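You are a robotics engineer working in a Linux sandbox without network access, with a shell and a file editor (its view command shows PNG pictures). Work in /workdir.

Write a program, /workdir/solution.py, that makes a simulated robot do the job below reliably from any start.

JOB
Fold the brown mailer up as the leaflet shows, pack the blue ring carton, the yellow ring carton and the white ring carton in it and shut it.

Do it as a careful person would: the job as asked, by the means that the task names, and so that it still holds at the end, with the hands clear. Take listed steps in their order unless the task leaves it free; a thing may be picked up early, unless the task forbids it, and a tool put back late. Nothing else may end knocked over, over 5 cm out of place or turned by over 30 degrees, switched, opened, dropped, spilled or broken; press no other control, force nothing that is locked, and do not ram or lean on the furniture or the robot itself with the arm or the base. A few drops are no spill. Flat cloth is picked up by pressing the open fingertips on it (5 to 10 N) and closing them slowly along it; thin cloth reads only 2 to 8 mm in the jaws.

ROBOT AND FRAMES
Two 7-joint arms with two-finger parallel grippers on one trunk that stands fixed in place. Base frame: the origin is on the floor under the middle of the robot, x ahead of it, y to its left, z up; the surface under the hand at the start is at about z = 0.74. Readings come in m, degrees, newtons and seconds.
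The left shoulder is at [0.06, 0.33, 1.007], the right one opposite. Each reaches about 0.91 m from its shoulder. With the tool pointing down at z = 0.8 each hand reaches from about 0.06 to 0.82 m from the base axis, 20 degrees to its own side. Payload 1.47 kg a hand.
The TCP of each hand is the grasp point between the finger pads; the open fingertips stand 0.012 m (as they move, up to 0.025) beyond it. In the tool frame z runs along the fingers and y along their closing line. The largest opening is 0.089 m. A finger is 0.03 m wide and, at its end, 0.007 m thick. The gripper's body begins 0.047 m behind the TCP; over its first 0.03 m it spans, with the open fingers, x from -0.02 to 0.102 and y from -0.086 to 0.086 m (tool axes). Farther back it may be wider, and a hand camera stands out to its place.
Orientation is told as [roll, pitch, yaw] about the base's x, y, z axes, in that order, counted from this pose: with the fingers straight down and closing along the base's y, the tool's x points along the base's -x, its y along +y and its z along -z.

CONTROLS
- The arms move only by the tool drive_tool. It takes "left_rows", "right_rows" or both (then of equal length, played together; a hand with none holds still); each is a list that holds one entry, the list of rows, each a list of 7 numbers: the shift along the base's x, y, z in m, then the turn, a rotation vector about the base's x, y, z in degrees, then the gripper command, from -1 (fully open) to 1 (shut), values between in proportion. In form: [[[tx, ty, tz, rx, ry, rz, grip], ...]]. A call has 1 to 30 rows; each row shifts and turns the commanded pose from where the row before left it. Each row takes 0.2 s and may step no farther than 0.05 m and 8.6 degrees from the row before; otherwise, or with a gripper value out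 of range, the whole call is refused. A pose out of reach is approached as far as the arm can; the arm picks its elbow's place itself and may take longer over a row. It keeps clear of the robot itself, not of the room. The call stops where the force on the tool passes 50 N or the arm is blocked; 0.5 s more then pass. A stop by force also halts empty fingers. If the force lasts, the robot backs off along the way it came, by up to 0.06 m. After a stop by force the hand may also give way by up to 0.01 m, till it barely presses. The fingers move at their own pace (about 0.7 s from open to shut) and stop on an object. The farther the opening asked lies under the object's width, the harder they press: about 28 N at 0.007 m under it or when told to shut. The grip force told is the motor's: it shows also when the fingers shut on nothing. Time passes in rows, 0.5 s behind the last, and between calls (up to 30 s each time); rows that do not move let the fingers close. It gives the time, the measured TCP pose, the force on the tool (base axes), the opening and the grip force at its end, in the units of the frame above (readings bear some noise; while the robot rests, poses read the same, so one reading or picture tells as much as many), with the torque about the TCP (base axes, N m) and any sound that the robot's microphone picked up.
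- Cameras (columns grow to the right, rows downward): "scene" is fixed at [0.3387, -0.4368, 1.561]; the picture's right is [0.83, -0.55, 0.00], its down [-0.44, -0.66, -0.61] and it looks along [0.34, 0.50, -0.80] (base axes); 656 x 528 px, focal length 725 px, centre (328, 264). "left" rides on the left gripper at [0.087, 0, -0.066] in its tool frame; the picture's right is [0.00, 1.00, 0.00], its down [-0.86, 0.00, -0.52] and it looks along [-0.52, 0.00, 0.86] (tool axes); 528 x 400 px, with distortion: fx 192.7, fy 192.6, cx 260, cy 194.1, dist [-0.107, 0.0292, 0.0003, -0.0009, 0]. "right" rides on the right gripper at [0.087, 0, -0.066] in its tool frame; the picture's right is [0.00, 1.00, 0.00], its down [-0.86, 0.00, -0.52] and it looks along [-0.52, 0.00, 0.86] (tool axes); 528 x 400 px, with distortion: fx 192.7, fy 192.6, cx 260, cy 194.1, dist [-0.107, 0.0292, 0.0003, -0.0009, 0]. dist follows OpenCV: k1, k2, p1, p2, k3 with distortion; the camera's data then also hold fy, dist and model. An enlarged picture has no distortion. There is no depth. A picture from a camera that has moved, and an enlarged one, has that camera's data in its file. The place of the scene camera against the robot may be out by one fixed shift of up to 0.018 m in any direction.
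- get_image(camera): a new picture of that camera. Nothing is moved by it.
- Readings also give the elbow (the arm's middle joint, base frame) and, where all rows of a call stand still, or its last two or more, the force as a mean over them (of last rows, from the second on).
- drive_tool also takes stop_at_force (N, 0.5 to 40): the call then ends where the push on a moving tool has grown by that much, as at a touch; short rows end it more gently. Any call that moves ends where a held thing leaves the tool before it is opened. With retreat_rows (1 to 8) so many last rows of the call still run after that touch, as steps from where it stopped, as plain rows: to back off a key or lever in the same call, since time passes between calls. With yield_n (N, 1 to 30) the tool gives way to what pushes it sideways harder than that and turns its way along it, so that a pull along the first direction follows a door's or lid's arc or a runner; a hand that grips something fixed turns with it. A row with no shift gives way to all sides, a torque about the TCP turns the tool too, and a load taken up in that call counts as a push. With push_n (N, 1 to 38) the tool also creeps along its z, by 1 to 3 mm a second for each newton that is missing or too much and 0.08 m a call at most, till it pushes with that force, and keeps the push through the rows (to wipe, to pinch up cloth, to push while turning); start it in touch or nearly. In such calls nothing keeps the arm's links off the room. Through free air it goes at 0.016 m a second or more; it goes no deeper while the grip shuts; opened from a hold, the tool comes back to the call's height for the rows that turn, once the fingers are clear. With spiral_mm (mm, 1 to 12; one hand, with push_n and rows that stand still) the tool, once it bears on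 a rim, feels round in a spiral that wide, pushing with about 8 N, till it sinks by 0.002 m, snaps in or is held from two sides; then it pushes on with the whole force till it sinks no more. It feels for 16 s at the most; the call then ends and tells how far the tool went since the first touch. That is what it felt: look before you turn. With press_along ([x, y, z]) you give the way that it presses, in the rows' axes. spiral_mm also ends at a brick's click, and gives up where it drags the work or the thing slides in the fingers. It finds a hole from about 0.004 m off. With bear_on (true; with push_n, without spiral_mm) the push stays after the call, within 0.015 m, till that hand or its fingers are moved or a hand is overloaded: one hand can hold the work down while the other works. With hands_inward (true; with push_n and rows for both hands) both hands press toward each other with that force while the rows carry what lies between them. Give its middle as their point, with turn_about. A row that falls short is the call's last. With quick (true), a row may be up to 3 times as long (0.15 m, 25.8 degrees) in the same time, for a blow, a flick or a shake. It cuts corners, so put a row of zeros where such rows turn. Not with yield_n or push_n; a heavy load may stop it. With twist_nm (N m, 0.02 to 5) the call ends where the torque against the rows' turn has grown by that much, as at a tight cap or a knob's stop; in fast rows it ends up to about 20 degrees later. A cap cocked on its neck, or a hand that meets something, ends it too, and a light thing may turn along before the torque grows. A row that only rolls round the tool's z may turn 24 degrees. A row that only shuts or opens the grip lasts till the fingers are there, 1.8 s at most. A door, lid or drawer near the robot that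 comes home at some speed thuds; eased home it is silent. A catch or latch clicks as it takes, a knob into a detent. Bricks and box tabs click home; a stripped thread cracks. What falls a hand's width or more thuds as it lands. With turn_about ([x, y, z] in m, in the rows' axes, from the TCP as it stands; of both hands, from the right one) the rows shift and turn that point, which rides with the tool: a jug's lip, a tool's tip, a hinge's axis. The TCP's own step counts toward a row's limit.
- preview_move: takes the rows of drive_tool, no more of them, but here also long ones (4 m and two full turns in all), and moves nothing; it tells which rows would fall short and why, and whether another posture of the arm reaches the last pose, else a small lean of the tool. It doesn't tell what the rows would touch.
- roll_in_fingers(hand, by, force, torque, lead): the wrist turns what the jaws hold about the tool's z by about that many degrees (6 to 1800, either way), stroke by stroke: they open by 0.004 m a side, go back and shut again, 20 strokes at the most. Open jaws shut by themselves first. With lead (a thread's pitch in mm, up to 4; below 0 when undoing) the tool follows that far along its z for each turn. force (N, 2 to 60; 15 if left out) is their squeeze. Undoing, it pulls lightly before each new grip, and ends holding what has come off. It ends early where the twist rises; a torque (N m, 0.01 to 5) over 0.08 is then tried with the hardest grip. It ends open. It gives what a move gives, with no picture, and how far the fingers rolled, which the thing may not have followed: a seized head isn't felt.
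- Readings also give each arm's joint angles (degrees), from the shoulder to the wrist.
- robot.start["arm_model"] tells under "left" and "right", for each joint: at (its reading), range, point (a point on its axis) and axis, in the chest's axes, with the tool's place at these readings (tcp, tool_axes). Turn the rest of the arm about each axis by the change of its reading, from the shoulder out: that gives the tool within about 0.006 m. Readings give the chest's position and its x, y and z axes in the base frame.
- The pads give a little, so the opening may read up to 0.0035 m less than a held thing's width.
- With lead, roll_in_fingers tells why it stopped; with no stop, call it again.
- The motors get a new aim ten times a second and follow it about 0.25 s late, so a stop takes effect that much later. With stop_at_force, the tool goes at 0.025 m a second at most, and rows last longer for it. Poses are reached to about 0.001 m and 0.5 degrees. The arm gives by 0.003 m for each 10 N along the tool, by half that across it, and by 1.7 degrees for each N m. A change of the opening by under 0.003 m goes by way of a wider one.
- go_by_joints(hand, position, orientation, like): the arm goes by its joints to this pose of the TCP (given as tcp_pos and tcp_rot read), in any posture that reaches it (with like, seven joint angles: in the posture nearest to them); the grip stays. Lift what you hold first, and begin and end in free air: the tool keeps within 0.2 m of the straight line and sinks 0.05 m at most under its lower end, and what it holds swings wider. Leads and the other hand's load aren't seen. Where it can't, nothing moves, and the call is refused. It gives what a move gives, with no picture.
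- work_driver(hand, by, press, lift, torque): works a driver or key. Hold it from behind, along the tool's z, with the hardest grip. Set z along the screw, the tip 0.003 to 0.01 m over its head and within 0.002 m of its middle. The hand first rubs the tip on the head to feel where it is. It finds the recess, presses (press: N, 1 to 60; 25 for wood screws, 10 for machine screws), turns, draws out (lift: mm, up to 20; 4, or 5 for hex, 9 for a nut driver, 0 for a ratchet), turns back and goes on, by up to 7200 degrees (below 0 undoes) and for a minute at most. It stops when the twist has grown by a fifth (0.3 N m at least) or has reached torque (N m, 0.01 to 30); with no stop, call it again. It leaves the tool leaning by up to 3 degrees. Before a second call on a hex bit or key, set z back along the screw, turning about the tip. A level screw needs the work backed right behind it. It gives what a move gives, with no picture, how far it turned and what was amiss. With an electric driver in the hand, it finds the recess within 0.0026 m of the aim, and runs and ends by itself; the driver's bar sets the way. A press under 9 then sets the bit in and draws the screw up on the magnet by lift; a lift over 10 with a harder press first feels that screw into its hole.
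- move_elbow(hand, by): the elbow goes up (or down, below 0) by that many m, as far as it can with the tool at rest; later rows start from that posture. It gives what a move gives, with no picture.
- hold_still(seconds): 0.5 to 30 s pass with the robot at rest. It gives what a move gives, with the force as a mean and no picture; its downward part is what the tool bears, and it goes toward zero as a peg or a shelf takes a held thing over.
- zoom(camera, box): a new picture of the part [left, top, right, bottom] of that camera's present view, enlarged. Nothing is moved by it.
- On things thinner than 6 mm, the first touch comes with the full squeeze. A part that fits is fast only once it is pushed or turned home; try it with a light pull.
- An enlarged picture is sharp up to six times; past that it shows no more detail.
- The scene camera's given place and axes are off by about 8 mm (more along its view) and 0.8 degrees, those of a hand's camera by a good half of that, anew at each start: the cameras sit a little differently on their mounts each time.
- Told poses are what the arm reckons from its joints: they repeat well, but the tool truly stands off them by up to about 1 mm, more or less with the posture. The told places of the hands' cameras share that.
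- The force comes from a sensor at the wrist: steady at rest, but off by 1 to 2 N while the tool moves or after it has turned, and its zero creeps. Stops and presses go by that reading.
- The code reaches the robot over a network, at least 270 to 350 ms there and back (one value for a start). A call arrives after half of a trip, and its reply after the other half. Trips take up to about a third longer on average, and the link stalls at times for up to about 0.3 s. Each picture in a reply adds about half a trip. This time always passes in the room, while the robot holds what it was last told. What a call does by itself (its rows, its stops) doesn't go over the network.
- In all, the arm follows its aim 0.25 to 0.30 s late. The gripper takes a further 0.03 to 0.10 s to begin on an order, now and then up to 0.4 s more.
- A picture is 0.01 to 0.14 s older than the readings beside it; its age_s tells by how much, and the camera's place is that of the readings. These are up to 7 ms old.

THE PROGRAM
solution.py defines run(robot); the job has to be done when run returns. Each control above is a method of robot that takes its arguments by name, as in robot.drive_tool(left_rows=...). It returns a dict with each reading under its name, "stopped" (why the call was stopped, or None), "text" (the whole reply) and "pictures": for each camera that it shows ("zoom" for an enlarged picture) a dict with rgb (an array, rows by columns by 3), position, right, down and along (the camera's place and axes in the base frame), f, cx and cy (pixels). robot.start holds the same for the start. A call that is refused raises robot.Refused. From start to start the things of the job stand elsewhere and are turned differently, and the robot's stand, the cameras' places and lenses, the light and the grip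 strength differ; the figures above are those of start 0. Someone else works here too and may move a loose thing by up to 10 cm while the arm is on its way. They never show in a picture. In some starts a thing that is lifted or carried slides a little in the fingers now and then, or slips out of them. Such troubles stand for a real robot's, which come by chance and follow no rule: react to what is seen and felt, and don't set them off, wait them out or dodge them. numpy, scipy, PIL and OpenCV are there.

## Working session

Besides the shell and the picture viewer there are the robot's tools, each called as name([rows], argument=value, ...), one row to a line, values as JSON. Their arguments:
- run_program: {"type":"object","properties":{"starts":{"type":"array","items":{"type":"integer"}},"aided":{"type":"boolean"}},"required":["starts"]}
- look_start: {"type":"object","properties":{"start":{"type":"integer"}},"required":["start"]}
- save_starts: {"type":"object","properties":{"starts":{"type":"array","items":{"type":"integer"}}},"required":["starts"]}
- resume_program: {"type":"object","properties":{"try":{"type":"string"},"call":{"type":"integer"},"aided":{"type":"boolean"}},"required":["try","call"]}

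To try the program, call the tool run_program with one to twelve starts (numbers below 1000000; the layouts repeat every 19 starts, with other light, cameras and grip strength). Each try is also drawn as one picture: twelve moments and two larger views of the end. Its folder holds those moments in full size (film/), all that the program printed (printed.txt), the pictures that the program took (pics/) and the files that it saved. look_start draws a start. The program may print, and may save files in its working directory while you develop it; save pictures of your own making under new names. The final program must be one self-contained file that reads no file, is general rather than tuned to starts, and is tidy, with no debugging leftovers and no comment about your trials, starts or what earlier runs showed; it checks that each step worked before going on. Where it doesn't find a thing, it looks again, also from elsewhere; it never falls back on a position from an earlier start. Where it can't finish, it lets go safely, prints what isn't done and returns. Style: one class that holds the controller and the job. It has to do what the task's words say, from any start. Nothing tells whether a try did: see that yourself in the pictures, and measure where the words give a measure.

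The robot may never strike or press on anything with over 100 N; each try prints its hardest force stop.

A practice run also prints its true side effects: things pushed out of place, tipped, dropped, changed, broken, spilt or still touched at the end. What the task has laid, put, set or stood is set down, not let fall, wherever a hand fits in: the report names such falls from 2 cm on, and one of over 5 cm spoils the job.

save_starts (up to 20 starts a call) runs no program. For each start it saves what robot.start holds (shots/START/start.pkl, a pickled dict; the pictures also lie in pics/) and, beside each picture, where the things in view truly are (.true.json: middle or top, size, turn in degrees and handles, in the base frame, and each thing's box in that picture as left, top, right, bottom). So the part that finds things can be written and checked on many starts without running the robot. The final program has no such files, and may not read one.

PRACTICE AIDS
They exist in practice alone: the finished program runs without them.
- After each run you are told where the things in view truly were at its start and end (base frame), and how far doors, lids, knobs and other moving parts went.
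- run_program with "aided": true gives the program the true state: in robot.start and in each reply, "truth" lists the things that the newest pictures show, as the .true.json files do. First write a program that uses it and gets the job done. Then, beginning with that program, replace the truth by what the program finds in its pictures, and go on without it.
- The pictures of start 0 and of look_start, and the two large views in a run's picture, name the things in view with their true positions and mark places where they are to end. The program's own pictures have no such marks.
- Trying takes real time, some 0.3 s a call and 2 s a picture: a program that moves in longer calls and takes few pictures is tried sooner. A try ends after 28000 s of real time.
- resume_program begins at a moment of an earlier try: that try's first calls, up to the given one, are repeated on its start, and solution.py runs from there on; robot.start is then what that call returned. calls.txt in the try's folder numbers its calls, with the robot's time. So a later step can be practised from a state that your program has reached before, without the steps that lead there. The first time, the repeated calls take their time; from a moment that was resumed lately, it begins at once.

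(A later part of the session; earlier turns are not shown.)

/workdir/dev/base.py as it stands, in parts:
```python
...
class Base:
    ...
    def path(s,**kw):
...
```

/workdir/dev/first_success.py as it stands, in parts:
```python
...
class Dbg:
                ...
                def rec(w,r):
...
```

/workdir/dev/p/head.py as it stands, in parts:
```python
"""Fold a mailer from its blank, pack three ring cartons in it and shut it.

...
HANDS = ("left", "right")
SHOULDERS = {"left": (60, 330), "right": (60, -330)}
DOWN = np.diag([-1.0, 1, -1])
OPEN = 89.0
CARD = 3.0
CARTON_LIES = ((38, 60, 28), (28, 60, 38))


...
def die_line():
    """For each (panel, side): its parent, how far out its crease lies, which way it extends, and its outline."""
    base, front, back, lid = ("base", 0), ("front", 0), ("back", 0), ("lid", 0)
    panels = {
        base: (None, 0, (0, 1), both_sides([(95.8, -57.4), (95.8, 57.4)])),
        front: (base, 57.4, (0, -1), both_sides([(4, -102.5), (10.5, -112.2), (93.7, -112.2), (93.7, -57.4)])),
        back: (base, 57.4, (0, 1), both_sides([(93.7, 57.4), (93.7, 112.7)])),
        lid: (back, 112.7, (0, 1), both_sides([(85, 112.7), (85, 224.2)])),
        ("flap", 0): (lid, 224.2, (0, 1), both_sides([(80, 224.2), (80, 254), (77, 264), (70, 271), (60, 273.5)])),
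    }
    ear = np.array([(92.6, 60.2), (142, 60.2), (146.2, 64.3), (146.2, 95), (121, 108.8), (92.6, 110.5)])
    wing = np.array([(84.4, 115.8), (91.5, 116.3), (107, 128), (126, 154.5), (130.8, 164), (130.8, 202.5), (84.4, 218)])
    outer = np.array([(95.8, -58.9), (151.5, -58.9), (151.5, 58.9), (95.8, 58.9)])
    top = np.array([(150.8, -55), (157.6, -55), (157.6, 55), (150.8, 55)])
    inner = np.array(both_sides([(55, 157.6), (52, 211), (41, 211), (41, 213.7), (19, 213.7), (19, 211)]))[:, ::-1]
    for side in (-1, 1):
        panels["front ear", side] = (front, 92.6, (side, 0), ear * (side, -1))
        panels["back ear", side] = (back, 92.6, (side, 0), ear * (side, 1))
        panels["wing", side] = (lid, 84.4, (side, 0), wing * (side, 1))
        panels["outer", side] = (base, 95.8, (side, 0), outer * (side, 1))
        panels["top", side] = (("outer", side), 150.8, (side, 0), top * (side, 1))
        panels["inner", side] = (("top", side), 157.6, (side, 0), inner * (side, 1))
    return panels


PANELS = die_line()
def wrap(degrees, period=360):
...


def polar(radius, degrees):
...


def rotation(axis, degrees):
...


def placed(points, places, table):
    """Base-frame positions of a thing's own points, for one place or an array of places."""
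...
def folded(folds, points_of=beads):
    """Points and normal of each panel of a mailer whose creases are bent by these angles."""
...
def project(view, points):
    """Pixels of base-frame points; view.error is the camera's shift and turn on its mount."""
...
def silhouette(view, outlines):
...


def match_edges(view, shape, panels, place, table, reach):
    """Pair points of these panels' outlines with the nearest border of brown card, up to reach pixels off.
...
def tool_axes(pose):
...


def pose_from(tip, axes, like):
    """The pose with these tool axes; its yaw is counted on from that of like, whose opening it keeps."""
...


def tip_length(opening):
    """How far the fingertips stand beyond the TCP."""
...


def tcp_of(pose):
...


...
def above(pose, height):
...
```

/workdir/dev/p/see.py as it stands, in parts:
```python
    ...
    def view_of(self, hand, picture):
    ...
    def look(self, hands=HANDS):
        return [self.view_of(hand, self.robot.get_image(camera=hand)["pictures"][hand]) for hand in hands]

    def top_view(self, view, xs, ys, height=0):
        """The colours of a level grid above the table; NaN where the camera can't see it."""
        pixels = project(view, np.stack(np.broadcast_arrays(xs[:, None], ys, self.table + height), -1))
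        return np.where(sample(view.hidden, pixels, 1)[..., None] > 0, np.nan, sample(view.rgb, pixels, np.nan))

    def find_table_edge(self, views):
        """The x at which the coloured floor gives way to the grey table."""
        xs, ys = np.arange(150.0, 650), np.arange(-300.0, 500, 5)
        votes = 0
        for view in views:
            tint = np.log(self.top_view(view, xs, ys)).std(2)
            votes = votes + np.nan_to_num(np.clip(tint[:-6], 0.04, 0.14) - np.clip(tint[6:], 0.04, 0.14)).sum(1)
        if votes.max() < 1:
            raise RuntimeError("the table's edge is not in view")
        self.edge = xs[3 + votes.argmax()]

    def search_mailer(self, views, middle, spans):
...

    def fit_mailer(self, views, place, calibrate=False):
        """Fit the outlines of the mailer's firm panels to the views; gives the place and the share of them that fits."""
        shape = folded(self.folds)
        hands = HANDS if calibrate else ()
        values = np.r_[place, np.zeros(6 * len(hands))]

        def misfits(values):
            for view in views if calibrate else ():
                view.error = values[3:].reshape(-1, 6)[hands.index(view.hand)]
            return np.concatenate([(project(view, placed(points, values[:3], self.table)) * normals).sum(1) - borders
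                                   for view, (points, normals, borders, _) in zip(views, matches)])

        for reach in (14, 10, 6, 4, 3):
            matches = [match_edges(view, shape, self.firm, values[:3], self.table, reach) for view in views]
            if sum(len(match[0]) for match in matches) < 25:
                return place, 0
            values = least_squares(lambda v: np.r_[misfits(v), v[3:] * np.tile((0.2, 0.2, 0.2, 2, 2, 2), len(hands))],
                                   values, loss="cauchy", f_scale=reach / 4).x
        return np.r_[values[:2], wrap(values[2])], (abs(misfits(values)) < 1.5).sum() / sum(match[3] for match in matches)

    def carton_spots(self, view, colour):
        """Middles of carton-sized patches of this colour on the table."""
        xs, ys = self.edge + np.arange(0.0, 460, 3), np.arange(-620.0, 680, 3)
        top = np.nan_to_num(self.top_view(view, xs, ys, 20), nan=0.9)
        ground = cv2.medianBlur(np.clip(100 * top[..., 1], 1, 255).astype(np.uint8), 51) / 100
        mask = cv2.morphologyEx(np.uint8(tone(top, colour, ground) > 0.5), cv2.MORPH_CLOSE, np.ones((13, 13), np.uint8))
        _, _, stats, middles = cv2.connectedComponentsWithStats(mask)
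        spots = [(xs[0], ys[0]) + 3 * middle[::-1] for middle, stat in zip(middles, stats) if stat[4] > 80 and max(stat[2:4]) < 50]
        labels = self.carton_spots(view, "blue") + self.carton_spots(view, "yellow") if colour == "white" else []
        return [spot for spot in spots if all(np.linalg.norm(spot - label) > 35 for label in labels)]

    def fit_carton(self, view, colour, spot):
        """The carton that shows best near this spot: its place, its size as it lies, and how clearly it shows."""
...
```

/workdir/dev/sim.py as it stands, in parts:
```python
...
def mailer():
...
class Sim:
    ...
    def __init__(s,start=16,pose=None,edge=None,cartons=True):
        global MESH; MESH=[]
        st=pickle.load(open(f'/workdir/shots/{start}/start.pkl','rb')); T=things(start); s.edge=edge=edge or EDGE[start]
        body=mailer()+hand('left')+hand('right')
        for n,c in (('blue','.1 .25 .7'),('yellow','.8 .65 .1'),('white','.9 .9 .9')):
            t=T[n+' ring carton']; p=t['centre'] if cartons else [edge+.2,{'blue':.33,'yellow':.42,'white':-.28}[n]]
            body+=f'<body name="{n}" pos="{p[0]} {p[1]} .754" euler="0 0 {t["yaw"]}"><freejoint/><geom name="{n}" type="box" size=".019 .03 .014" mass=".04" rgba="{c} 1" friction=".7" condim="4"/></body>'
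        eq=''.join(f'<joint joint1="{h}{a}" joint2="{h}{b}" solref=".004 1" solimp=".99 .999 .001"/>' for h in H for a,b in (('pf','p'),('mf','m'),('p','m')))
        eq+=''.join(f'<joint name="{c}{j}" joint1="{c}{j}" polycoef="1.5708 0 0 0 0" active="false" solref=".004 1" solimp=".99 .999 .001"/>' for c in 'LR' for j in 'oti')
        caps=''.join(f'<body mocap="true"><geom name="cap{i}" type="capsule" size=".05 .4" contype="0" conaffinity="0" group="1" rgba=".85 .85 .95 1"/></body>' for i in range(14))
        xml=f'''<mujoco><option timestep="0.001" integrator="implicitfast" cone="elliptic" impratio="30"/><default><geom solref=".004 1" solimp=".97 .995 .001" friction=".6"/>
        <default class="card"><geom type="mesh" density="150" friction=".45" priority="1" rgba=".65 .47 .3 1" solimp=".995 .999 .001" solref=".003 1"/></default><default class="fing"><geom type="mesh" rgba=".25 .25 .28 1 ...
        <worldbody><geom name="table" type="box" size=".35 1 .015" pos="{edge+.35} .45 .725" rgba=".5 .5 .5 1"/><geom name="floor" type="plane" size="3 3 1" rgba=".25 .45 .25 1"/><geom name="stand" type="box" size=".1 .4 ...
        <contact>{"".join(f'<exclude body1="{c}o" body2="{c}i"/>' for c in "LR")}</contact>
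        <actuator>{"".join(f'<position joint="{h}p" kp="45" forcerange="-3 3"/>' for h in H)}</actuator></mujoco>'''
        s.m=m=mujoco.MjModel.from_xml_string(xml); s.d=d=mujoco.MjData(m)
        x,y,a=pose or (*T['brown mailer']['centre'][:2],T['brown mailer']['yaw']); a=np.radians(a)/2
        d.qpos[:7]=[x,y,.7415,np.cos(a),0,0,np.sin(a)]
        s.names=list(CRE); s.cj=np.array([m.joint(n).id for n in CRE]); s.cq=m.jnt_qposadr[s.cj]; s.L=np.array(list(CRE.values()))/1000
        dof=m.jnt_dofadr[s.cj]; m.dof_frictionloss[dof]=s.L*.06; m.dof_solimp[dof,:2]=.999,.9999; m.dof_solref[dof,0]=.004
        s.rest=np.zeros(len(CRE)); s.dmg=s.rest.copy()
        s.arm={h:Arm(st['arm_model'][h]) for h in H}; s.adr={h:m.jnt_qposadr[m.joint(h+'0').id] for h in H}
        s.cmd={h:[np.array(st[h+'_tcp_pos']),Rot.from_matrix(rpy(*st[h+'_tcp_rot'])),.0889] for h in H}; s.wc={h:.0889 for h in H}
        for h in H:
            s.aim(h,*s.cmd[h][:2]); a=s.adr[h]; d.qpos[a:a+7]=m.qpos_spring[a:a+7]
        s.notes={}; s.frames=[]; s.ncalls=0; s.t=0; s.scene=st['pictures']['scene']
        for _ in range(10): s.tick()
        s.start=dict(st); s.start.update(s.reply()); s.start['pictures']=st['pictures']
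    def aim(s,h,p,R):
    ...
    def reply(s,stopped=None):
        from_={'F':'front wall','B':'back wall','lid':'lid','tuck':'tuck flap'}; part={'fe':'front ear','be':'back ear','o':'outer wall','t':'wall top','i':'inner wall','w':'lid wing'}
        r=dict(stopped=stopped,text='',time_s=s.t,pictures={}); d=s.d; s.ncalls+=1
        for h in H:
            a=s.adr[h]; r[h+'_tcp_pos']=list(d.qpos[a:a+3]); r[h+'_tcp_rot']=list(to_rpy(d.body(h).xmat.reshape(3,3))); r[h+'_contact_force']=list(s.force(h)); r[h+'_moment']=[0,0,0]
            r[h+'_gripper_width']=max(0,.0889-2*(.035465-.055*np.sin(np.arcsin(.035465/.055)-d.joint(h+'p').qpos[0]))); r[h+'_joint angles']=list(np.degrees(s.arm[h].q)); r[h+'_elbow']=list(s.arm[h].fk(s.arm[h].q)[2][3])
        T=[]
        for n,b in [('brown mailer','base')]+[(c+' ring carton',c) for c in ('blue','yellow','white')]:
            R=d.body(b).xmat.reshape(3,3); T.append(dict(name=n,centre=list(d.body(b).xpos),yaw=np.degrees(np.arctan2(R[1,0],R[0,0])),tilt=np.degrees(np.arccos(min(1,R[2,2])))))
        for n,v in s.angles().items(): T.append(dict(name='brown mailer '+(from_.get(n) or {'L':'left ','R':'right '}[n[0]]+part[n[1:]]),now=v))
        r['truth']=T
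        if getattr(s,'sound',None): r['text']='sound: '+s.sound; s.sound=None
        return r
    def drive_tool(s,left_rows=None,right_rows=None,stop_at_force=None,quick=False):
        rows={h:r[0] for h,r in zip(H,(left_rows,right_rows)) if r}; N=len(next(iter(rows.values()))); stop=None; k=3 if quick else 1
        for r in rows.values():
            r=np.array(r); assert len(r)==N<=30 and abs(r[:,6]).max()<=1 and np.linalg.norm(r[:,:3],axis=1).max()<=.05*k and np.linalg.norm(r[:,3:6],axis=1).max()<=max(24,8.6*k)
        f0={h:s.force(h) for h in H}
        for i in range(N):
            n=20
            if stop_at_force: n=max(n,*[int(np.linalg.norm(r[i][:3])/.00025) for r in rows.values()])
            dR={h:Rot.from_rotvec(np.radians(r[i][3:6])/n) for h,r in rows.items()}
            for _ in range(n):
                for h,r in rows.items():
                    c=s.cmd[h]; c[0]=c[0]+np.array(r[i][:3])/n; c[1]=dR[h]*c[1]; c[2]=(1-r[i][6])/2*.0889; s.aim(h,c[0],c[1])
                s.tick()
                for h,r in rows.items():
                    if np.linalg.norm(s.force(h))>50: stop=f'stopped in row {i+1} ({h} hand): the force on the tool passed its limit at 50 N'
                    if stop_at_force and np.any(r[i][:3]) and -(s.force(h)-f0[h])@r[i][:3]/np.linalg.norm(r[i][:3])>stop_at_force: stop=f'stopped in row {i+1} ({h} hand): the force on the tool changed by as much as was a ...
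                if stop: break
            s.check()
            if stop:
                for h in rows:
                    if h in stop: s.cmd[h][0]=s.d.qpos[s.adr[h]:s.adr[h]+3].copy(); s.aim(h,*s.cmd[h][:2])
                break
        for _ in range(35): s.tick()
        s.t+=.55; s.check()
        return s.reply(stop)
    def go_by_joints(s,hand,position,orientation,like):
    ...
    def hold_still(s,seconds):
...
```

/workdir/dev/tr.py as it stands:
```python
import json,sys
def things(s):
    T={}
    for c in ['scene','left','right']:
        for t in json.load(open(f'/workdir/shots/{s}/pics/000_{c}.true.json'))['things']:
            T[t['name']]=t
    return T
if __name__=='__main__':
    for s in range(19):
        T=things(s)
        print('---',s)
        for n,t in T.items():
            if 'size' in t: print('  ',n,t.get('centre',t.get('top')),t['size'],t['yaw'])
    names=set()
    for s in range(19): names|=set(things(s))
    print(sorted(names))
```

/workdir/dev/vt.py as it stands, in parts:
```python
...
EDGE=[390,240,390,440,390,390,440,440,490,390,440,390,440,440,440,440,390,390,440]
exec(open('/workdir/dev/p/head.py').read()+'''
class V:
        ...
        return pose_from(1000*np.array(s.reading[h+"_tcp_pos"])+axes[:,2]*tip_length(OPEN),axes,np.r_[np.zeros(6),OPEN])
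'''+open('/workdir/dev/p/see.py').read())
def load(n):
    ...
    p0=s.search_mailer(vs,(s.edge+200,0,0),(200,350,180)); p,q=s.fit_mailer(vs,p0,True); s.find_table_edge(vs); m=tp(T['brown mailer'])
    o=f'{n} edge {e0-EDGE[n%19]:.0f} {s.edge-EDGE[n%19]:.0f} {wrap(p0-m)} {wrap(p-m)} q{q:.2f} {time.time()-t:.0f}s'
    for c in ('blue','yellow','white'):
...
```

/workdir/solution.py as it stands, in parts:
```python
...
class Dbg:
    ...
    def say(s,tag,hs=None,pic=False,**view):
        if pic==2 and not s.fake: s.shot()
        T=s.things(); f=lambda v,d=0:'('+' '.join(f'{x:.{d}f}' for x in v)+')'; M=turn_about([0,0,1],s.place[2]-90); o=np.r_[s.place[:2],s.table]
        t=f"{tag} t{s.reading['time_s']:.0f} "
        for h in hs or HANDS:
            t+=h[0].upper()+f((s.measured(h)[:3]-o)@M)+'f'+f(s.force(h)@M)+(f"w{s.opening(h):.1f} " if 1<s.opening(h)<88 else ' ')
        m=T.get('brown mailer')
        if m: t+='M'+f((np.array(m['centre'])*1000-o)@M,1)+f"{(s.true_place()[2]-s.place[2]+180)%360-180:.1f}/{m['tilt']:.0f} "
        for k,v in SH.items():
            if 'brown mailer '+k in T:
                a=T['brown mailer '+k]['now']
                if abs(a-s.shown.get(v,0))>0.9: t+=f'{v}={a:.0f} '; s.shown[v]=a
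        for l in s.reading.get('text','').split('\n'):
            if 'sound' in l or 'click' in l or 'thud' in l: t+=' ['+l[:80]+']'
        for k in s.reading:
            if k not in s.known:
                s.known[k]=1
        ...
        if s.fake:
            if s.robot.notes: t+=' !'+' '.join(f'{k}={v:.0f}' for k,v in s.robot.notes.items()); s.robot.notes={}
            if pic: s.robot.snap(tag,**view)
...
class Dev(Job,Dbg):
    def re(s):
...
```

```bash
cd /workdir; python - <<'E'
import numpy as np,pickle
st=pickle.load(open('shots/16/start.pkl','rb')); print(st['arm_model']['left']['range'],st['arm_model']['right']['range'])
for h in (0,1):
    last=None
    for i,l in enumerate(open('runs/033_start16/rec.txt')):
        p,r,q=eval(l)[h]
        if last is None or abs(np.array(q)-last).max()>22: print(h,i,np.round(p,2),np.round(r),np.round(q)); last=q
for n in list(range(0,19,2))+list(range(1007,1026,2)):
    st=pickle.load(open(f'shots/{n}/start.pkl','rb')); print(n,np.round(st['left_tcp_pos'],2),round(st['left_tcp_rot'][2]),np.round(st['left_joint angles']),np.round(st['right_tcp_pos'],2),np.round(st['right_joint angles']))
E
cat runs/025_start1/printed.txt | tail -5; ls runs/025_start1
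```

```text
[[-175.0, 175.0], [-116.0, 118.0], [-175.0, 175.0], [-3.0, 181.0], [-175.0, 175.0], [-95.0, 178.0], [-175.0, 175.0]] [[-175.0, 175.0], [-116.0, 118.0], [-175.0, 175.0], [-3.0, 181.0], [-175.0, 175.0], [-95.0, 178.0], [-175.0, 175.0]]
0 0 [0.46 0.17 0.79] [0. 0. 2.] [  77.   17.  -54.  136.   24.   36. -174.]
0 24 [0.44 0.33 0.77] [-10.   0.   2.] [ 101.  -22. -110.  146.  -23.   30. -168.]
0 25 [0.45 0.22 0.84] [-10.  -0.   2.] [  96.  -22.  -84.  143.  -20.   39. -151.]
0 26 [0.45 0.16 0.82] [-10.  -0.   2.] [ 123.  -19. -105.  141.  -18.   32. -146.]
0 32 [0.45 0.17 0.78] [ 0. -0.  2.] [ 146.  -20. -125.  137.  -30.   35. -133.]
0 34 [0.46 0.17 0.78] [  0. -35.   2.] [ 151.  -14. -130.  145. -113.   24.  -53.]
0 37 [0.45 0.17 0.79] [ 0. -0.  2.] [ 138.  -23. -116.  137.  -36.   38. -129.]
0 59 [0.42 0.27 0.9 ] [ 0. -0.  2.] [  75.  -32.  -62.  142.  -33.   60. -142.]
0 61 [0.43 0.27 0.9 ] [-0.  0. 63.] [   9.  -13.   -1.  142.    0.   51. -108.]
0 62 [0.58 0.33 0.77] [-0.  0. 63.] [   4.   26.   -4.  118.    3.   36. -119.]
0 65 [0.47 0.12 0.79] [ 0. -0.  2.] [  15.   15.   12.  131.   -6.   34. -147.]
0 68 [0.43 0.27 0.9 ] [ 0. -0.  2.] [   4.  -13.    4.  142.    1.   51. -170.]
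0 70 [0.43 0.27 0.9 ] [ 0.  0. 79.] [  8. -13.   1. 142.   0.  51. -92.]
0 71 [0.72 0.42 0.77] [ 0.  0. 79.] [  -4.   53.   -5.   72.    5.   56. -112.]
0 74 [0.47 0.02 0.79] [ 0. -0.  2.] [  19.   24.   18.  118.  -12.   39. -133.]
0 77 [0.43 0.27 0.9 ] [-0. -0.  2.] [   0.  -13.    8.  142.    3.   51. -171.]
0 91 [0.43 0.27 0.9 ] [ 0.  0. 99.] [  8. -13.   1. 142.   0.  51. -72.]
0 92 [0.55 0.25 0.91] [ 23.  43. 108.] [  -2.   22.   -8.  104.   46.   82. -110.]
0 95 [0.5  0.16 0.89] [  2.  28. 177.] [-16.  -8.  36. 149. -16.  10.  34.]
0 96 [0.51 0.19 0.89] [ 15.  33. 143.] [ 13.  -1.  -4. 140.  60.  33. -81.]
0 98 [0.55 0.23 0.85] [ 25.  47. 111.] [   4.   28.  -14.  108.   55.   79. -119.]
0 105 [0.43 0.27 0.9 ] [ -0.   0. 100.] [ 15. -13.  -6. 142.  -2.  51. -70.]
0 106 [0.43 0.27 0.9 ] [-0.  0.  2.] [  14.  -13.   -5.  142.   -1.   51. -168.]
0 107 [0.43 0.17 0.8 ] [  0. -12.   2.] [  16.    1.    7.  152.  -19.   17. -137.]
0 135 [0.43 0.27 0.9 ] [-0. -0.  2.] [  14.  -14.   -5.  142.   -2.   51. -168.]
0 137 [0.43 0.27 0.9 ] [   0.   -0. -178.] [  7. -13.   1. 142.   0.  52.  10.]
0 138 [0.56 0.3  0.8 ] [  14.  -10. -179.] [  1.  26.  -2. 111.  19.  55. -12.]
0 153 [0.54 0.09 0.88] [  14.  -10. -179.] [ 16.  21.   4. 105.  18.  59.  13.]
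1 0 [0.4  0.01 0.79] [  0. -10.  92.] [-101.  -20.  145.  130.   37.   32.  103.]
1 16 [ 0.42 -0.13  0.9 ] [ 0.  0. 92.] [-94.   9. 125. 134. -10.  52. 125.]
1 17 [ 0.43 -0.13  0.9 ] [0. 0. 2.] [  25.   -5.    4.  134.    0.   52. -153.]
1 18 [ 0.46 -0.02  0.78] [0. 0. 2.] [  33.   23.    4.  120.   -3.   37. -143.]
1 44 [ 0.46 -0.14  0.81] [10.  0.  2.] [  15.    8.    7.  137.   16.   33. -172.]
1 48 [ 0.45 -0.01  0.78] [2. 0. 2.] [  34.   23.    5.  121.   -0.   35. -143.]
1 53 [ 0.47 -0.02  0.78] [  0. -35.   2.] [ 76.  25. -40. 131. -76.   6. -65.]
1 57 [ 0.46 -0.02  0.79] [0. 0. 2.] [  36.   22.    3.  121.   -2.   38. -143.]
1 59 [ 0.42 -0.13  0.9 ] [ 0. -0.  2.] [  29.   -5.    0.  134.    0.   51. -153.]
1 79 [ 0.43 -0.13  0.9 ] [  -0.   -0. -110.] [ 24.  -4.   5. 132.   1.  52. -42.]
1 80 [ 0.58 -0.25  0.77] [  -0.    0. -110.] [ 16.  27.  -8. 116.   6.  37. -66.]
1 83 [0.43 0.07 0.79] [0. 0. 2.] [  35.   29.   14.  110.  -10.   42. -128.]
1 86 [ 0.43 -0.13  0.9 ] [0. 0. 2.] [  18.   -4.   11.  133.    1.   51. -154.]
1 87 [ 0.43 -0.03  0.8 ] [  0. -12.   2.] [  26.   14.   14.  134.  -26.   25. -120.]
1 111 [ 0.43 -0.13  0.9 ] [ 0. -0.  2.] [  16.   -4.   12.  133.    1.   52. -154.]
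1 113 [ 0.43 -0.13  0.9 ] [ -0.  -0. -92.] [ 24.  -4.   4. 132.   0.  52. -60.]
1 114 [0.58 0.01 0.99] [-18.  24. -96.] [ 22.  35.   1.  69.  29.  84. -71.]
1 117 [0.51 0.02 0.91] [ 88.   1. -63.] [  28.   48.   20.  132.   15.  -90. -104.]
1 118 [0.53 0.03 0.94] [ 42.  19. -71.] [  28.    9.   16.  132.   44.   -9. -104.]
1 121 [ 0.56 -0.09  0.91] [ -23.   43. -104.] [  22.   26.  -16.  100.   55.   78. -103.]
1 124 [ 0.5  -0.02  0.89] [  -2.   28. -173.] [ 85.  11. -49. 132. -16.  16.  46.]
1 125 [ 0.52 -0.05  0.89] [ -15.   33. -140.] [ 39.   8. -11. 129.  62.  26. -70.]
1 127 [ 0.56 -0.08  0.86] [ -25.   47. -107.] [  20.   32.  -13.  103.   63.   73. -111.]
1 139 [0.58 0.06 0.95] [  0.  12. -88.] [ 44.  33. -15.  76.  20.  66. -67.]
1 140 [0.43 0.06 0.91] [ 15.  12. -85.] [ 60.   6. -14. 128.  -1.  28. -46.]
0 [0.48 0.29 1.01] 0 [  76.  -26.  -60.  121.  -23.   74. -154.] [ 0.38 -0.11  1.07] [  48.  -18.  -11.  118.   -4.   80. -142.]
2 [0.43 0.17 1.01] 0 [  39.  -15.  -14.  125.   -4.   70. -154.] [ 0.53 -0.33  0.98] [-97. -28.  85. 112.  30.  73. 157.]
4 [0.38 0.1  1.07] 0 [  44.  -17.   -7.  117.   -2.   80. -142.] [ 0.43 -0.32  1.02] [-65. -39.  52. 128.  31.  80. 154.]
6 [0.4  0.23 1.07] 0 [  83.  -42.  -46.  121.  -29.   90. -135.] [ 0.45 -0.1   1.  ] [  30.   -4.    0.  116.    0.   68. -149.]
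8 [0.46 0.27 1.  ] 0 [  84.  -34.  -62.  124.  -31.   76. -145.] [ 0.45 -0.12  0.97] [  33.   -6.   -4.  122.   -0.   64. -151.]
10 [0.38 0.27 1.07] 0 [  80.  -51.  -44.  126.  -33.   95. -134.] [ 0.45 -0.09  1.05] [  26.   -4.    5.  107.    0.   76. -149.]
12 [0.4  0.23 1.08] 0 [  60.  -31.  -33.  121.  -16.   86. -148.] [ 0.53 -0.09  1.02] [   3.   10.   26.   96.   -5.   74. -150.]
14 [0.37 0.28 1.08] 0 [  53.  -40.  -30.  127.  -19.   89. -150.] [ 0.45 -0.13  1.01] [  42.   -8.  -13.  118.   -2.   70. -150.]
16 [0.42 0.33 1.04] 0 [  68.  -42.  -50.  126.  -31.   85. -150.] [ 0.44 -0.13  1.06] [  47.   -9.  -18.  111.   -3.   77. -150.]
18 [0.4  0.23 1.07] 0 [  83.  -42.  -47.  122.  -29.   89. -135.] [ 0.45 -0.11  0.99] [  30.   -5.   -0.  120.   -0.   66. -151.]
1007 [0.47 0.3  0.99] 0 [  76.  -30.  -61.  125.  -27.   72. -152.] [ 0.44 -0.15  1.03] [  83.  -20.  -50.  119.  -16.   75. -141.]
1009 [0.44 0.14 0.99] 0 [  40.   -9.  -12.  123.   -2.   66. -152.] [ 0.42 -0.19  1.07] [  81.  -30.  -47.  117.  -21.   85. -139.]
1011 [0.46 0.07 0.98] 0 [  29.    1.    4.  113.    0.   66. -147.] [ 0.38 -0.26  1.06] [  73.  -43.  -42.  127.  -27.   89. -139.]
1013 [0.48 0.34 0.98] 0 [-74. -25.  64. 124.  24.  69. 159.] [ 0.48 -0.11  1.  ] [  23.   -0.    5.  112.    0.   68. -152.]
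1015 [0.41 0.21 1.06] 0 [  38.  -22.  -16.  123.   -6.   78. -156.] [ 0.43 -0.17  1.03] [  83.  -23.  -50.  121.  -18.   75. -140.]
1017 [0.28 0.66 1.04] 0 [-36. -16. -17. 120.  -5.  75. 128.] [ 0.46 -0.08  1.01] [  27.   -1.    5.  110.    0.   71. -148.]
1019 [0.39 0.25 1.05] 0 [  81.  -46.  -46.  127.  -32.   88. -134.] [ 0.38 -0.08  1.06] [  43.  -13.   -4.  116.   -1.   77. -141.]
1021 [0.38 0.27 1.06] 0 [  66.  -42.  -38.  127.  -24.   88. -143.] [ 0.44 -0.13  1.04] [  55.  -11.  -26.  114.   -5.   75. -149.]
1023 [0.29 0.66 1.05] 0 [-36. -16. -17. 119.  -5.  77. 129.] [ 0.49 -0.08  1.04] [  13.    4.   17.  100.   -1.   76. -149.]
1025 [0.45 0.35 0.97] 0 [  65.  -31.  -58.  130.  -27.   70. -159.] [ 0.39 -0.06  1.06] [  38.  -11.    1.  114.    0.   77. -141.]
begin 3880.1
hold10 13.6
rows25 12.1
pic 1.9
zoom 1.5 end 3909.3
calls.txt
film
film.png
pics
printed.txt
solution.py
```

```bash
cd /workdir/dev; mkdir -p old; cp -r p old/; cp mk.sh main*.py old/; rm main*.py p/core.py
python - <<'E'
h=open('p/head.py').read()
h=h.replace('''SHOULDERS = {"left": (60, 330), "right": (60, -330)}
''','''SIGNS = {"left": 1, "right": -1}
SHOULDERS = {"left": (60, 330), "right": (60, -330)}
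REACH = 700
''')
h=h.replace('''CARTON_LIES = ((38, 60, 28), (28, 60, 38))
''','''FREE_HEIGHT = 155
WORK_Y = 70
TRIES = 4
CARTON_LIES = ((38, 60, 28), (28, 60, 38))
CARTON_SEATS = {"blue": (-47, 20), "yellow": (47, 20), "white": (0, -19)}
NOTCH_PAIRS = np.array([((152.7, 74.5), (-152.7, -74.5)), ((152.7, -74.5), (-152.7, 74.5)),
                        ((152.7, -74.5), (-86.5, 234)), ((86.5, 234), (-152.7, -74.5))])
''')
h+='''

def at_least(pose, z):
    return above(pose, max(0, z - pose[2]))


def bearing(hand, point):
    x, y = np.subtract(point[:2], SHOULDERS[hand])
    return np.degrees(np.arctan2(y, x))


def spin(hand, pose):
    """How far the wrist is wound at this pose; it runs from 5 to 355."""
    return SIGNS[hand] * (pose[3] - bearing(hand, pose))


def in_reach(hand, pose):
    return np.linalg.norm(pose[:2] + 3 * pose[4:6] - SHOULDERS[hand]) < REACH
'''
open('p/head.py','w').write(h)
E
cat > p/job.py <<'E'


class Packer:
    """The controller of both arms and the job that they do."""

    def __init__(self, robot):
        self.robot = robot
        self.reading = robot.start
        self.aim = {hand: np.r_[np.zeros(6), OPEN] for hand in HANDS}
        self.settle()
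        self.camera_error = {hand: np.zeros(6) for hand in HANDS}
        self.table = 740.0
        self.edge = None
        self.place = None
        self.folds = {}
        self.firm = list(PANELS)
        self.cartons = {}
        self.side = 1
        self.carrier = None

    def steps(self):
        return [
            ("find the mailer and the cartons", self.survey),
            *((f"clear the {colour} carton out of the way", self.clear_away, colour) for colour in CARTON_SEATS),
            ("slide the blank to the table's edge", self.slide_blank),
            ("raise the back wall", self.raise_back_wall),
            ("raise the front wall", self.raise_front_wall),
            ("fold the right ears in", self.fold_ears, 1),
            ("fold the left ears in", self.fold_ears, -1),
            ("raise and roll the left side wall", self.make_first_side_wall),
            ("raise and roll the right side wall", self.make_second_side_wall),
            *((f"pack the {colour} carton", self.pack, colour) for colour in CARTON_SEATS),
            ("fold the left wing", self.fold_wing, -1),
            ("bend the tuck flap", self.bend_flap),
            ("fold the right wing", self.fold_wing, 1),
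            ("shut the lid", self.shut_lid),
        ]

    def work(self):
        steps = self.steps()
        while steps and self.attempt(*steps[0]):
            steps.pop(0)
        print("Not done: " + "; ".join(step[0] for step in steps) if steps else "The mailer is packed and shut.")

    def attempt(self, words, step, *arguments):
        """Do a step; where it or its check fails, let go, look and try again."""
        for again in range(TRIES):
            try:
                if again and self.cartons:
                    self.inspect()
                step(*arguments)
                return True
            except (RuntimeError, self.robot.Refused) as trouble:
                print(f"Could not {words}: {trouble}")
                self.let_go_safely()
        return False

    def let_go_safely(self):
        try:
            if self.carrier:
                self.set_down(100)
            self.let_go(*HANDS)
        except (RuntimeError, self.robot.Refused) as trouble:
            print(f"Could not draw back: {trouble}")
E
cat > p/move.py <<'E'

    # ---- Moving ----

    def measured(self, hand):
        axes = Rotation.from_euler("xyz", self.reading[hand + "_tcp_rot"], degrees=True).as_matrix() @ DOWN
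        tip = 1000 * np.array(self.reading[hand + "_tcp_pos"]) + axes[:, 2] * tip_length(self.aim[hand][6])
        return pose_from(tip, axes, self.aim[hand])

    def force(self, hand):
        return np.array(self.reading[hand + "_contact_force"])

    def opening(self, hand):
        return 1000 * self.reading[hand + "_gripper_width"]

    def settle(self):
        """Count further moves from where the hands really are."""
        self.aim = {hand: self.measured(hand) for hand in HANDS}

    def tracks(self, ways, step):
        """Cut both hands' ways into short pieces that keep pace with each other."""
        ways = {hand: np.atleast_2d(ways.get(hand, self.aim[hand])) for hand in HANDS}
        tracks = {hand: [self.aim[hand]] for hand in HANDS}
        for leg in range(max(map(len, ways.values()))):
            ends = {hand: way[min(leg, len(way) - 1)] for hand, way in ways.items()}
            changes = [ends[hand] - tracks[hand][-1] for hand in HANDS]
            count = max(max(np.linalg.norm(change[:3]) / step, np.linalg.norm(change[3:6]) / 7.5) for change in changes)
            for hand, end in ends.items():
                poses = np.linspace(tracks[hand][-1], end, int(max(count - 1e-6, 0)) + 2)[1:]
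                tracks[hand] += [np.r_[pose[:6], end[6]] for pose in poses]
        return tracks

    def move(self, ways, step=35, rest=0, **options):
        """Take the hands through their poses, by at most step a row; tells whether a touch that was asked for ended it."""
        tracks = {hand: track + track[-1:] * rest for hand, track in self.tracks(ways, step).items()}
        for first in range(0, len(tracks["left"]) - 1, 30):
            part = {hand: track[first:first + 31] for hand, track in tracks.items()}
            rows = {hand + "_rows": [list(map(row_between, poses, poses[1:]))] for hand, poses in part.items()}
            self.reading = self.robot.drive_tool(**rows, **options)
            self.aim = {hand: poses[-1] for hand, poses in part.items()}
            stopped = self.reading["stopped"] or next((key for key in self.reading if "out of reach" in key), None)
            if stopped:
                row = first + int((re.findall(r"row (\d+)", stopped) or [1])[0])
                self.aim = {hand: track[min(row, len(track) - 1)] for hand, track in tracks.items()}
                self.settle()
                if "as was asked" in stopped:
                    return True
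                if "left the tool" not in stopped or self.carrier:
                    raise RuntimeError(stopped)
                return self.move({hand: track[row:] for hand, track in tracks.items()}, 1.2 * step, **options)
        return False

    def shift(self, hand, by, **options):
        return self.move({hand: self.aim[hand] + np.r_[by, 0, 0, 0, 0]}, **options)

    def grip(self, hand, opening, rest=0):
        self.move({hand: np.r_[self.aim[hand][:6], opening]}, rest=rest)

    def pinch(self, hand, what):
        self.grip(hand, 0, rest=1)
        if self.opening(hand) < 1.2:
            raise RuntimeError(f"the fingers missed the {what}")

    def press(self, hand, gap, push=22, aside=(0, 0, 0)):
        """Go down by gap and on until the hand pushes straight down with this force."""
        zero, touch = self.force(hand), above(self.aim[hand] + np.r_[aside, 0, 0, 0, 0], -gap)
        give = np.r_[polar(-0.15, bearing(hand, touch)), -1 / 2.3, 0, 0, 0, 0]
        self.move({hand: [touch, touch + push * give]}, step=4, rest=2)
        error = self.force(hand) - zero - [0, 0, push]
        if abs(error).max() > 2.5:
            self.shift(hand, np.clip(error / 2.5, -4, 4), step=3, rest=2)

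    def let_go(self, *hands):
        """Ease off, open the fingers and lift the hands clear."""
        self.move({hand: above(self.measured(hand), 1) for hand in hands}, step=5)
        opened = {hand: np.r_[self.aim[hand][:6], max(self.aim[hand][6], 30)] for hand in hands}
        self.move(opened)
        self.move({hand: at_least(pose, self.table + 85) for hand, pose in opened.items()})

    def home(self, hand, yaw):
        """A free spot beside the mailer, from which the hand's camera sees it and where the hand can turn round."""
        sign = SIGNS[hand]
        y = sign * (200 + max(sign * self.place[1], sign * WORK_Y))
        pose = np.r_[max(self.place[0] - 30, 340), y, self.table + FREE_HEIGHT, yaw, 0, 0, self.aim[hand][6]]
        pose[3] += sign * max(0, 8 - spin(hand, pose))
        return pose

    def swing(self, hand, yaw):
        """Turn the hand round where it is, by the joints, into the posture with the elbow up."""
        goal = np.r_[self.aim[hand][:3], yaw, 0, 0, self.aim[hand][6]]
        posture = [-SIGNS[hand] * bearing(hand, goal), 0, 0, 130, 0, 50, float(np.clip(spin(hand, goal) - 180, -170, 170))]
        self.reading = self.robot.go_by_joints(
            hand=hand, position=(tcp_of(goal) / 1000).tolist(), orientation=[0, 0, float(wrap(yaw))], like=posture)
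        self.aim[hand] = goal
        if self.reading["stopped"]:
            self.settle()
            raise RuntimeError(self.reading["stopped"])

    def travel(self, goals, height=FREE_HEIGHT):
        """Go to the goals by way of this height, and feel for obstacles on the way down."""
        level = self.table + height
        turning = [hand for hand, goal in goals.items() if abs(goal[3] - self.aim[hand][3]) > 60]
        if turning:
            self.move({hand: [at_least(self.aim[hand], level), self.home(hand, self.aim[hand][3])] for hand in turning})
        for hand in turning:
            self.swing(hand, self.home(hand, goals[hand][3])[3])
        self.move({hand: [at_least(self.aim[hand], level), at_least(goal, level)] for hand, goal in goals.items()})
        if any(goal[2] < level for goal in goals.values()) and self.move(goals, step=5, stop_at_force=8):
            raise RuntimeError("something is in the way of the hand")

    # ---- Poses in the mailer's axes, mirrored for work on its left side ----

    @property
    def worker(self):
        return HANDS[self.side > 0]

    @property
    def holder(self):
        return HANDS[self.side < 0]

    def along(self, vector):
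        return rotation([0, 0, 1], self.place[2] - 90) @ (np.asarray(vector, float) * [self.side, 1, 1])

    def pose(self, point, yaw=0, lean=(0, 0), opening=0, at=(0, 0, 0)):
        """The pose that brings the spot at (tool axes, from the fingertips) to a point of the mailer."""
        pose = np.r_[self.place[:2], self.table, self.side * yaw + self.place[2], self.along([*lean, 0])[:2], opening]
        pose[:3] += self.along(point) - tool_axes(pose) @ (np.array(at) * [1, self.side, 1])
        return pose

    def turned(self, pose, pivot, axis, degrees):
        """A pose swung about a line of the mailer."""
        turn, pivot = rotation(self.along(axis), self.side * degrees), self.pose(pivot)[:3]
        return pose_from(pivot + turn @ (pose[:3] - pivot), turn @ tool_axes(pose), pose)
E
python - <<'E'
s=open('p/see.py').read()
s=s.replace('''    def top_view(''','''    def lookouts(self, hands=HANDS):
        """Views from where the hands are, then from further spots high over the table."""
        yield self.look(hands)
        for x, apart, yaw in ((430, 170, 10), (480, 330, 30), (600, 250, 180)):
            self.move({hand: at_least(self.aim[hand], self.table + 250) for hand in HANDS})
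            for hand, sign in SIGNS.items():
                self.swing(hand, sign * 180)
                self.move({hand: np.r_[x, 50 + sign * apart, self.table + 250, self.aim[hand][3:]]})
                self.swing(hand, sign * yaw)
            yield self.look()

    def top_view(''')
s=s.replace('''        if votes.max() < 1:
            raise RuntimeError("the table's edge is not in view")
        self.edge = xs[3 + votes.argmax()]
''','''        return xs[3 + votes.argmax()] if votes.max() > 1 else None
''').replace('def find_table_edge','def table_edge').replace('the grey table."""','the grey table, if that is in view."""')
a=s.index('    def fit_mailer'); b=s.index('    def carton_spots')
s=s[:a]+'''    def fit_mailer(self, views, place, calibrate=()):
        """Fit the outlines of the mailer's firm panels to the views, and with them the named hands' cameras.

        Gives the place and the share of the outlines that fits.
        """
        shape = folded(self.folds)
        values = np.r_[place, np.zeros(6 * len(calibrate))]
        doubt = np.tile((0.2, 0.2, 0.2, 2, 2, 2), len(calibrate))

        def misfits(values):
            for hand, error in zip(calibrate, values[3:].reshape(-1, 6)):
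                self.camera_error[hand][:] = error
            return np.concatenate([(project(view, placed(points, values[:3], self.table)) * normals).sum(1) - borders
                                   for view, (points, normals, borders, _) in zip(views, matches)])

        for reach in (14, 10, 6, 4, 3):
            matches = [match_edges(view, shape, self.firm, values[:3], self.table, reach) for view in views]
            if sum(len(match[0]) for match in matches) < 25:
                return place, 0
            values = least_squares(lambda v: np.r_[misfits(v), v[3:] * doubt], values, loss="cauchy", f_scale=reach / 4).x
        return np.r_[values[:2], wrap(values[2])], (abs(misfits(values)) < 2).sum() / sum(match[3] for match in matches)

    def locate(self):
        """Find the mailer anew, at or near its last place; gives the views that show it."""
        for views in self.lookouts():
            place, share = self.fit_mailer(views, self.place)
            if share < 0.7:
                place, share = self.fit_mailer(views, self.search_mailer(views, self.place, (140, 140, 50)))
            if share >= 0.6:
                self.place = place
                return views
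        raise RuntimeError("the mailer is not to be seen as it should be")

    def inspect(self):
        """Stand back with both hands and look at the mailer."""
        self.travel({hand: self.home(hand, pose[3] if abs(pose[3]) > 150 else 0) for hand, pose in self.aim.items()}, height=85)
        self.settle()
        return self.locate()

    def seen_fold(self, views, name):
        """The angle of a crease at which the mailer covers the brown in the views best."""
        def agreement(angle):
            outlines = [placed(outline, self.place, self.table) for outline, _ in folded({**self.folds, name: angle}).values()]
            return sum((view.brown * silhouette(view, outlines)).sum() for view in views) - abs(angle - self.folds[name])

        return max(range(-30, 121, 5), key=agreement)

    def confirm(self, expected):
        """Look whether the creases are bent as expected, each given as (usual angle, least angle)."""
        self.folds.update({name: usual for name, (usual, _) in expected.items()})
        views = self.inspect()
        for name in expected:
            self.folds[name] = self.seen_fold(views, name)
        for name, (_, least) in expected.items():
            if self.folds[name] < least:
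                raise RuntimeError(f"the {name[0]} stands at only {self.folds[name]} degrees")

'''+s[b:]+'''
    def seen_carton(self, views, colour):
        """The likeliest carton of this colour in the views, if any."""
        last = self.cartons[colour].place if colour in self.cartons else self.place
        fits = [self.fit_carton(view, colour, spot) for view in views for spot in self.carton_spots(view, colour)]
        return max((fit for fit in fits if fit.score > 0.45), default=None,
                   key=lambda fit: fit.score - np.linalg.norm((fit.place - last)[:2]) / 2000)

    def find_carton(self, colour, lookouts):
        for views in lookouts:
            carton = self.seen_carton(views, colour)
            if carton:
                self.cartons[colour] = carton
                return carton
        raise RuntimeError(f"the {colour} carton is not to be seen")

    def survey(self):
        """Find the table's edge, the blank and the cartons, and learn from the blank how the cameras sit."""
        for far in self.lookouts():
            self.edge = self.table_edge(far)
            if self.edge:
                guess = self.search_mailer(far, (self.edge + 200, 0, 0), (200, 350, 180))
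                self.place, share = self.fit_mailer(far, guess, calibrate=HANDS)
                if share > 0.7:
                    break
        else:
            raise RuntimeError("no flat blank is to be seen on the table")
        middle, near = placed((0, 50, FREE_HEIGHT + 20), self.place, self.table), []
        for yaw in (210, 30):
            for hand, sign in SIGNS.items():
                self.swing(hand, sign * yaw)
            self.move({hand: np.r_[middle + (-20, sign * 150, 0), sign * yaw, 0, 0, 0] for hand, sign in SIGNS.items()}, rest=1)
            near += self.look()
        self.place, share = self.fit_mailer(near, self.search_mailer(near, self.place, (140, 140, 50)), calibrate=HANDS)
        if share < 0.85:
            raise RuntimeError("the views of the blank don't agree")
        self.edge = self.table_edge(far + near)
        for colour in CARTON_SEATS:
            self.find_carton(colour, itertools.chain([far + near], self.lookouts()))
'''
open('p/see.py','w').write(s)
E
cat > p/carry.py <<'E'

    # ---- Cartons ----

    def grasps(self, hand, carton):
        """The poses from which the hand can grip a carton, across its width and across its length, leaning if it must."""
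        outward, grasps = bearing(hand, carton.place), []
        middle = outward + SIGNS[hand] * 98
        for turn, width, back in zip((0, 90), carton.size, (12, 0)):
            yaw = middle + wrap(carton.place[2] + turn - middle, 180)
            inward = polar(-np.sign(np.cos(np.radians(yaw - outward))), yaw)
            poses = [np.r_[carton.place[:2] - polar(back, yaw), self.table + 12, yaw, lean * inward, width + 26] for lean in (0, 15, 30)]
            grasps += [pose for pose in poses if in_reach(hand, pose)][:1]
        if not grasps:
            raise RuntimeError("the carton is out of reach")
        return grasps

    def pick(self, colour):
        """Look at a carton from close by and grip it."""
        carton = self.cartons[colour]
        hand = "left" if carton.place[1] > WORK_Y else "right"
        for _ in range(TRIES):
            hover = self.grasps(hand, carton)[0]
            self.travel({hand: np.r_[above(hover, 90)[:6], OPEN]})
            carton = self.find_carton(colour, self.lookouts([hand]))
            grasp = self.grasps(hand, carton)[0]
            grasp[3] = self.aim[hand][3] + wrap(grasp[3] - self.aim[hand][3])
            if np.linalg.norm((grasp - self.aim[hand])[:2]) < 30:
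                break
        self.travel({hand: grasp}, height=75)
        self.grip(hand, grasp[6] - 34, rest=2)
        if abs(self.opening(hand) - (grasp[6] - 27)) > 4:
            self.grip(hand, grasp[6])
            raise RuntimeError("the fingers don't hold the carton by its sides")
        self.carrier = hand
        return hand

    def set_down(self, depth):
        """Lower the carried carton by up to depth, till it touches, and let it go; gives how far that was."""
        hand, self.carrier = self.carrier, None
        start = self.aim[hand]
        if self.opening(hand) > start[6] + 2:
            self.shift(hand, (0, 0, -depth), step=3.5, stop_at_force=3)
        if self.opening(hand) < start[6] + 2:
            return 0
        self.grip(hand, self.opening(hand) + 7, rest=1)
        return start[2] - self.aim[hand][2]

    def parking_spot(self, hand, colour):
        """A free spot at the table's edge, beside the work area."""
        blank = placed(np.vstack([points for points, _ in folded({}).values()]), self.place, self.table)[:, :2]
        others = np.array([carton.place[:2] for name, carton in self.cartons.items() if name != colour])
        for offset in range(380, 600, 15):
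            spot = np.array([self.edge + 65, WORK_Y + SIGNS[hand] * offset])
            if np.linalg.norm(others - spot, axis=1).min() > 85 and np.linalg.norm(blank - spot, axis=1).min() > 60:
                return spot
        raise RuntimeError("there is no free spot for the carton")

    def in_the_way(self, colour):
        x, y, _ = self.cartons[colour].place
        return abs(y - WORK_Y) < 355 or x > self.edge + 200

    def clear_away(self, colour):
        if not self.in_the_way(colour):
            return
        hand = self.pick(colour)
        spot, lifted = self.parking_spot(hand, colour), above(self.aim[hand], 38)
        turn = rotation([0, 0, 1], SIGNS[hand] * 90 - lifted[3])[:2, :2]
        over = np.r_[spot + turn @ (lifted[:2] - self.cartons[colour].place[:2]), lifted[2], SIGNS[hand] * 90, turn @ lifted[4:6], lifted[6]]
        lane = min(lifted[1], WORK_Y + 180)
        self.move({hand: [lifted, np.r_[lifted[0] - 20, lane, lifted[2:]], np.r_[over[0], lane, over[2:]], over]}, step=25)
        if self.set_down(42) < 15:
            raise RuntimeError("the carton did not get to the table")
        self.cartons[colour].place[:2] = spot
        self.move({hand: np.r_[at_least(over, self.table + FREE_HEIGHT)[:6], self.aim[hand][6]]})
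        self.find_carton(colour, self.lookouts([hand]))
        self.travel({hand: self.home(hand, self.aim[hand][3])})
        if self.in_the_way(colour):
            raise RuntimeError("the carton still lies in the way")

    def pack(self, colour):
        self.side = 1
        hand, (x, y) = self.pick(colour), CARTON_SEATS[colour]
        lifted = above(self.aim[hand], 74)

        def over_seat():
            return self.pose((x, y - 12, 86), opening=lifted[6])

        lane, over = self.place[1] + np.clip(lifted[1] - self.place[1], -200, 200), over_seat()
        self.move({hand: [lifted, np.r_[over[0], lane, lifted[2:]], np.r_[over[0], lane, over[2:]], over]}, step=25)
        self.locate()
        self.travel({hand: over_seat()}, height=80)
        if self.set_down(76) < 52:
            raise RuntimeError("the carton did not get to the mailer's floor")
        self.shift(hand, (0, 0, 90))
        self.cartons[colour].place[:2] = self.pose((x, y, 0))[:2]
        offset = self.find_carton(colour, self.lookouts([hand])).place[:2] - self.place[:2]
        self.inspect()
        if abs(offset @ self.along((1, 0, 0))[:2]) > 70 or abs(offset @ self.along((0, 1, 0))[:2]) > 38:
            raise RuntimeError("the carton doesn't lie in the mailer")
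E
cat > p/fold.py <<'E'

    # ---- Sliding the blank ----

    def cage(self, hold, place, slack, height):
        """Poses with each hand's fingers in a notch of the blank; hold gives the notches and the hands' yaws against it."""
        return {hand: np.r_[placed([*notch + slack * np.sign(notch), height], place, self.table), place[2] + yaw, 0, 0, 0]
                for hand, notch, yaw in zip(HANDS, *hold)}

    def cage_fits(self, hold, place):
        poses = self.cage(hold, place, 0, 0)
        across = poses["left"] - poses["right"]
        return across[1] > 0.9 * abs(across[0]) and all(
            pose[0] > self.edge - 5 and in_reach(hand, pose) and 5 < spin(hand, pose) < 250 for hand, pose in poses.items())

    def plan_stroke(self, goal):
        """The hold that takes the blank farthest toward goal, and the places on its way."""
        middles = [place + np.r_[polar(50, place[2]), 0] for place in (self.place, goal)]
        if abs(self.place[2]) > 50:
            middles.insert(1, np.array([self.edge + 160, WORK_Y / 2, 40 * np.sign(self.place[2])]))
        way = [middle - np.r_[polar(50, middle[2]), 0] for start, end in zip(middles, middles[1:])
               for middle in np.linspace(start, end, int(np.linalg.norm((end - start) * (1, 1, 3.5)) / 4.5) + 2)]
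        holds = itertools.product([*NOTCH_PAIRS, *NOTCH_PAIRS[:, ::-1]], itertools.product((0, 180, -180, 360), (0, -180, 180, -360)))
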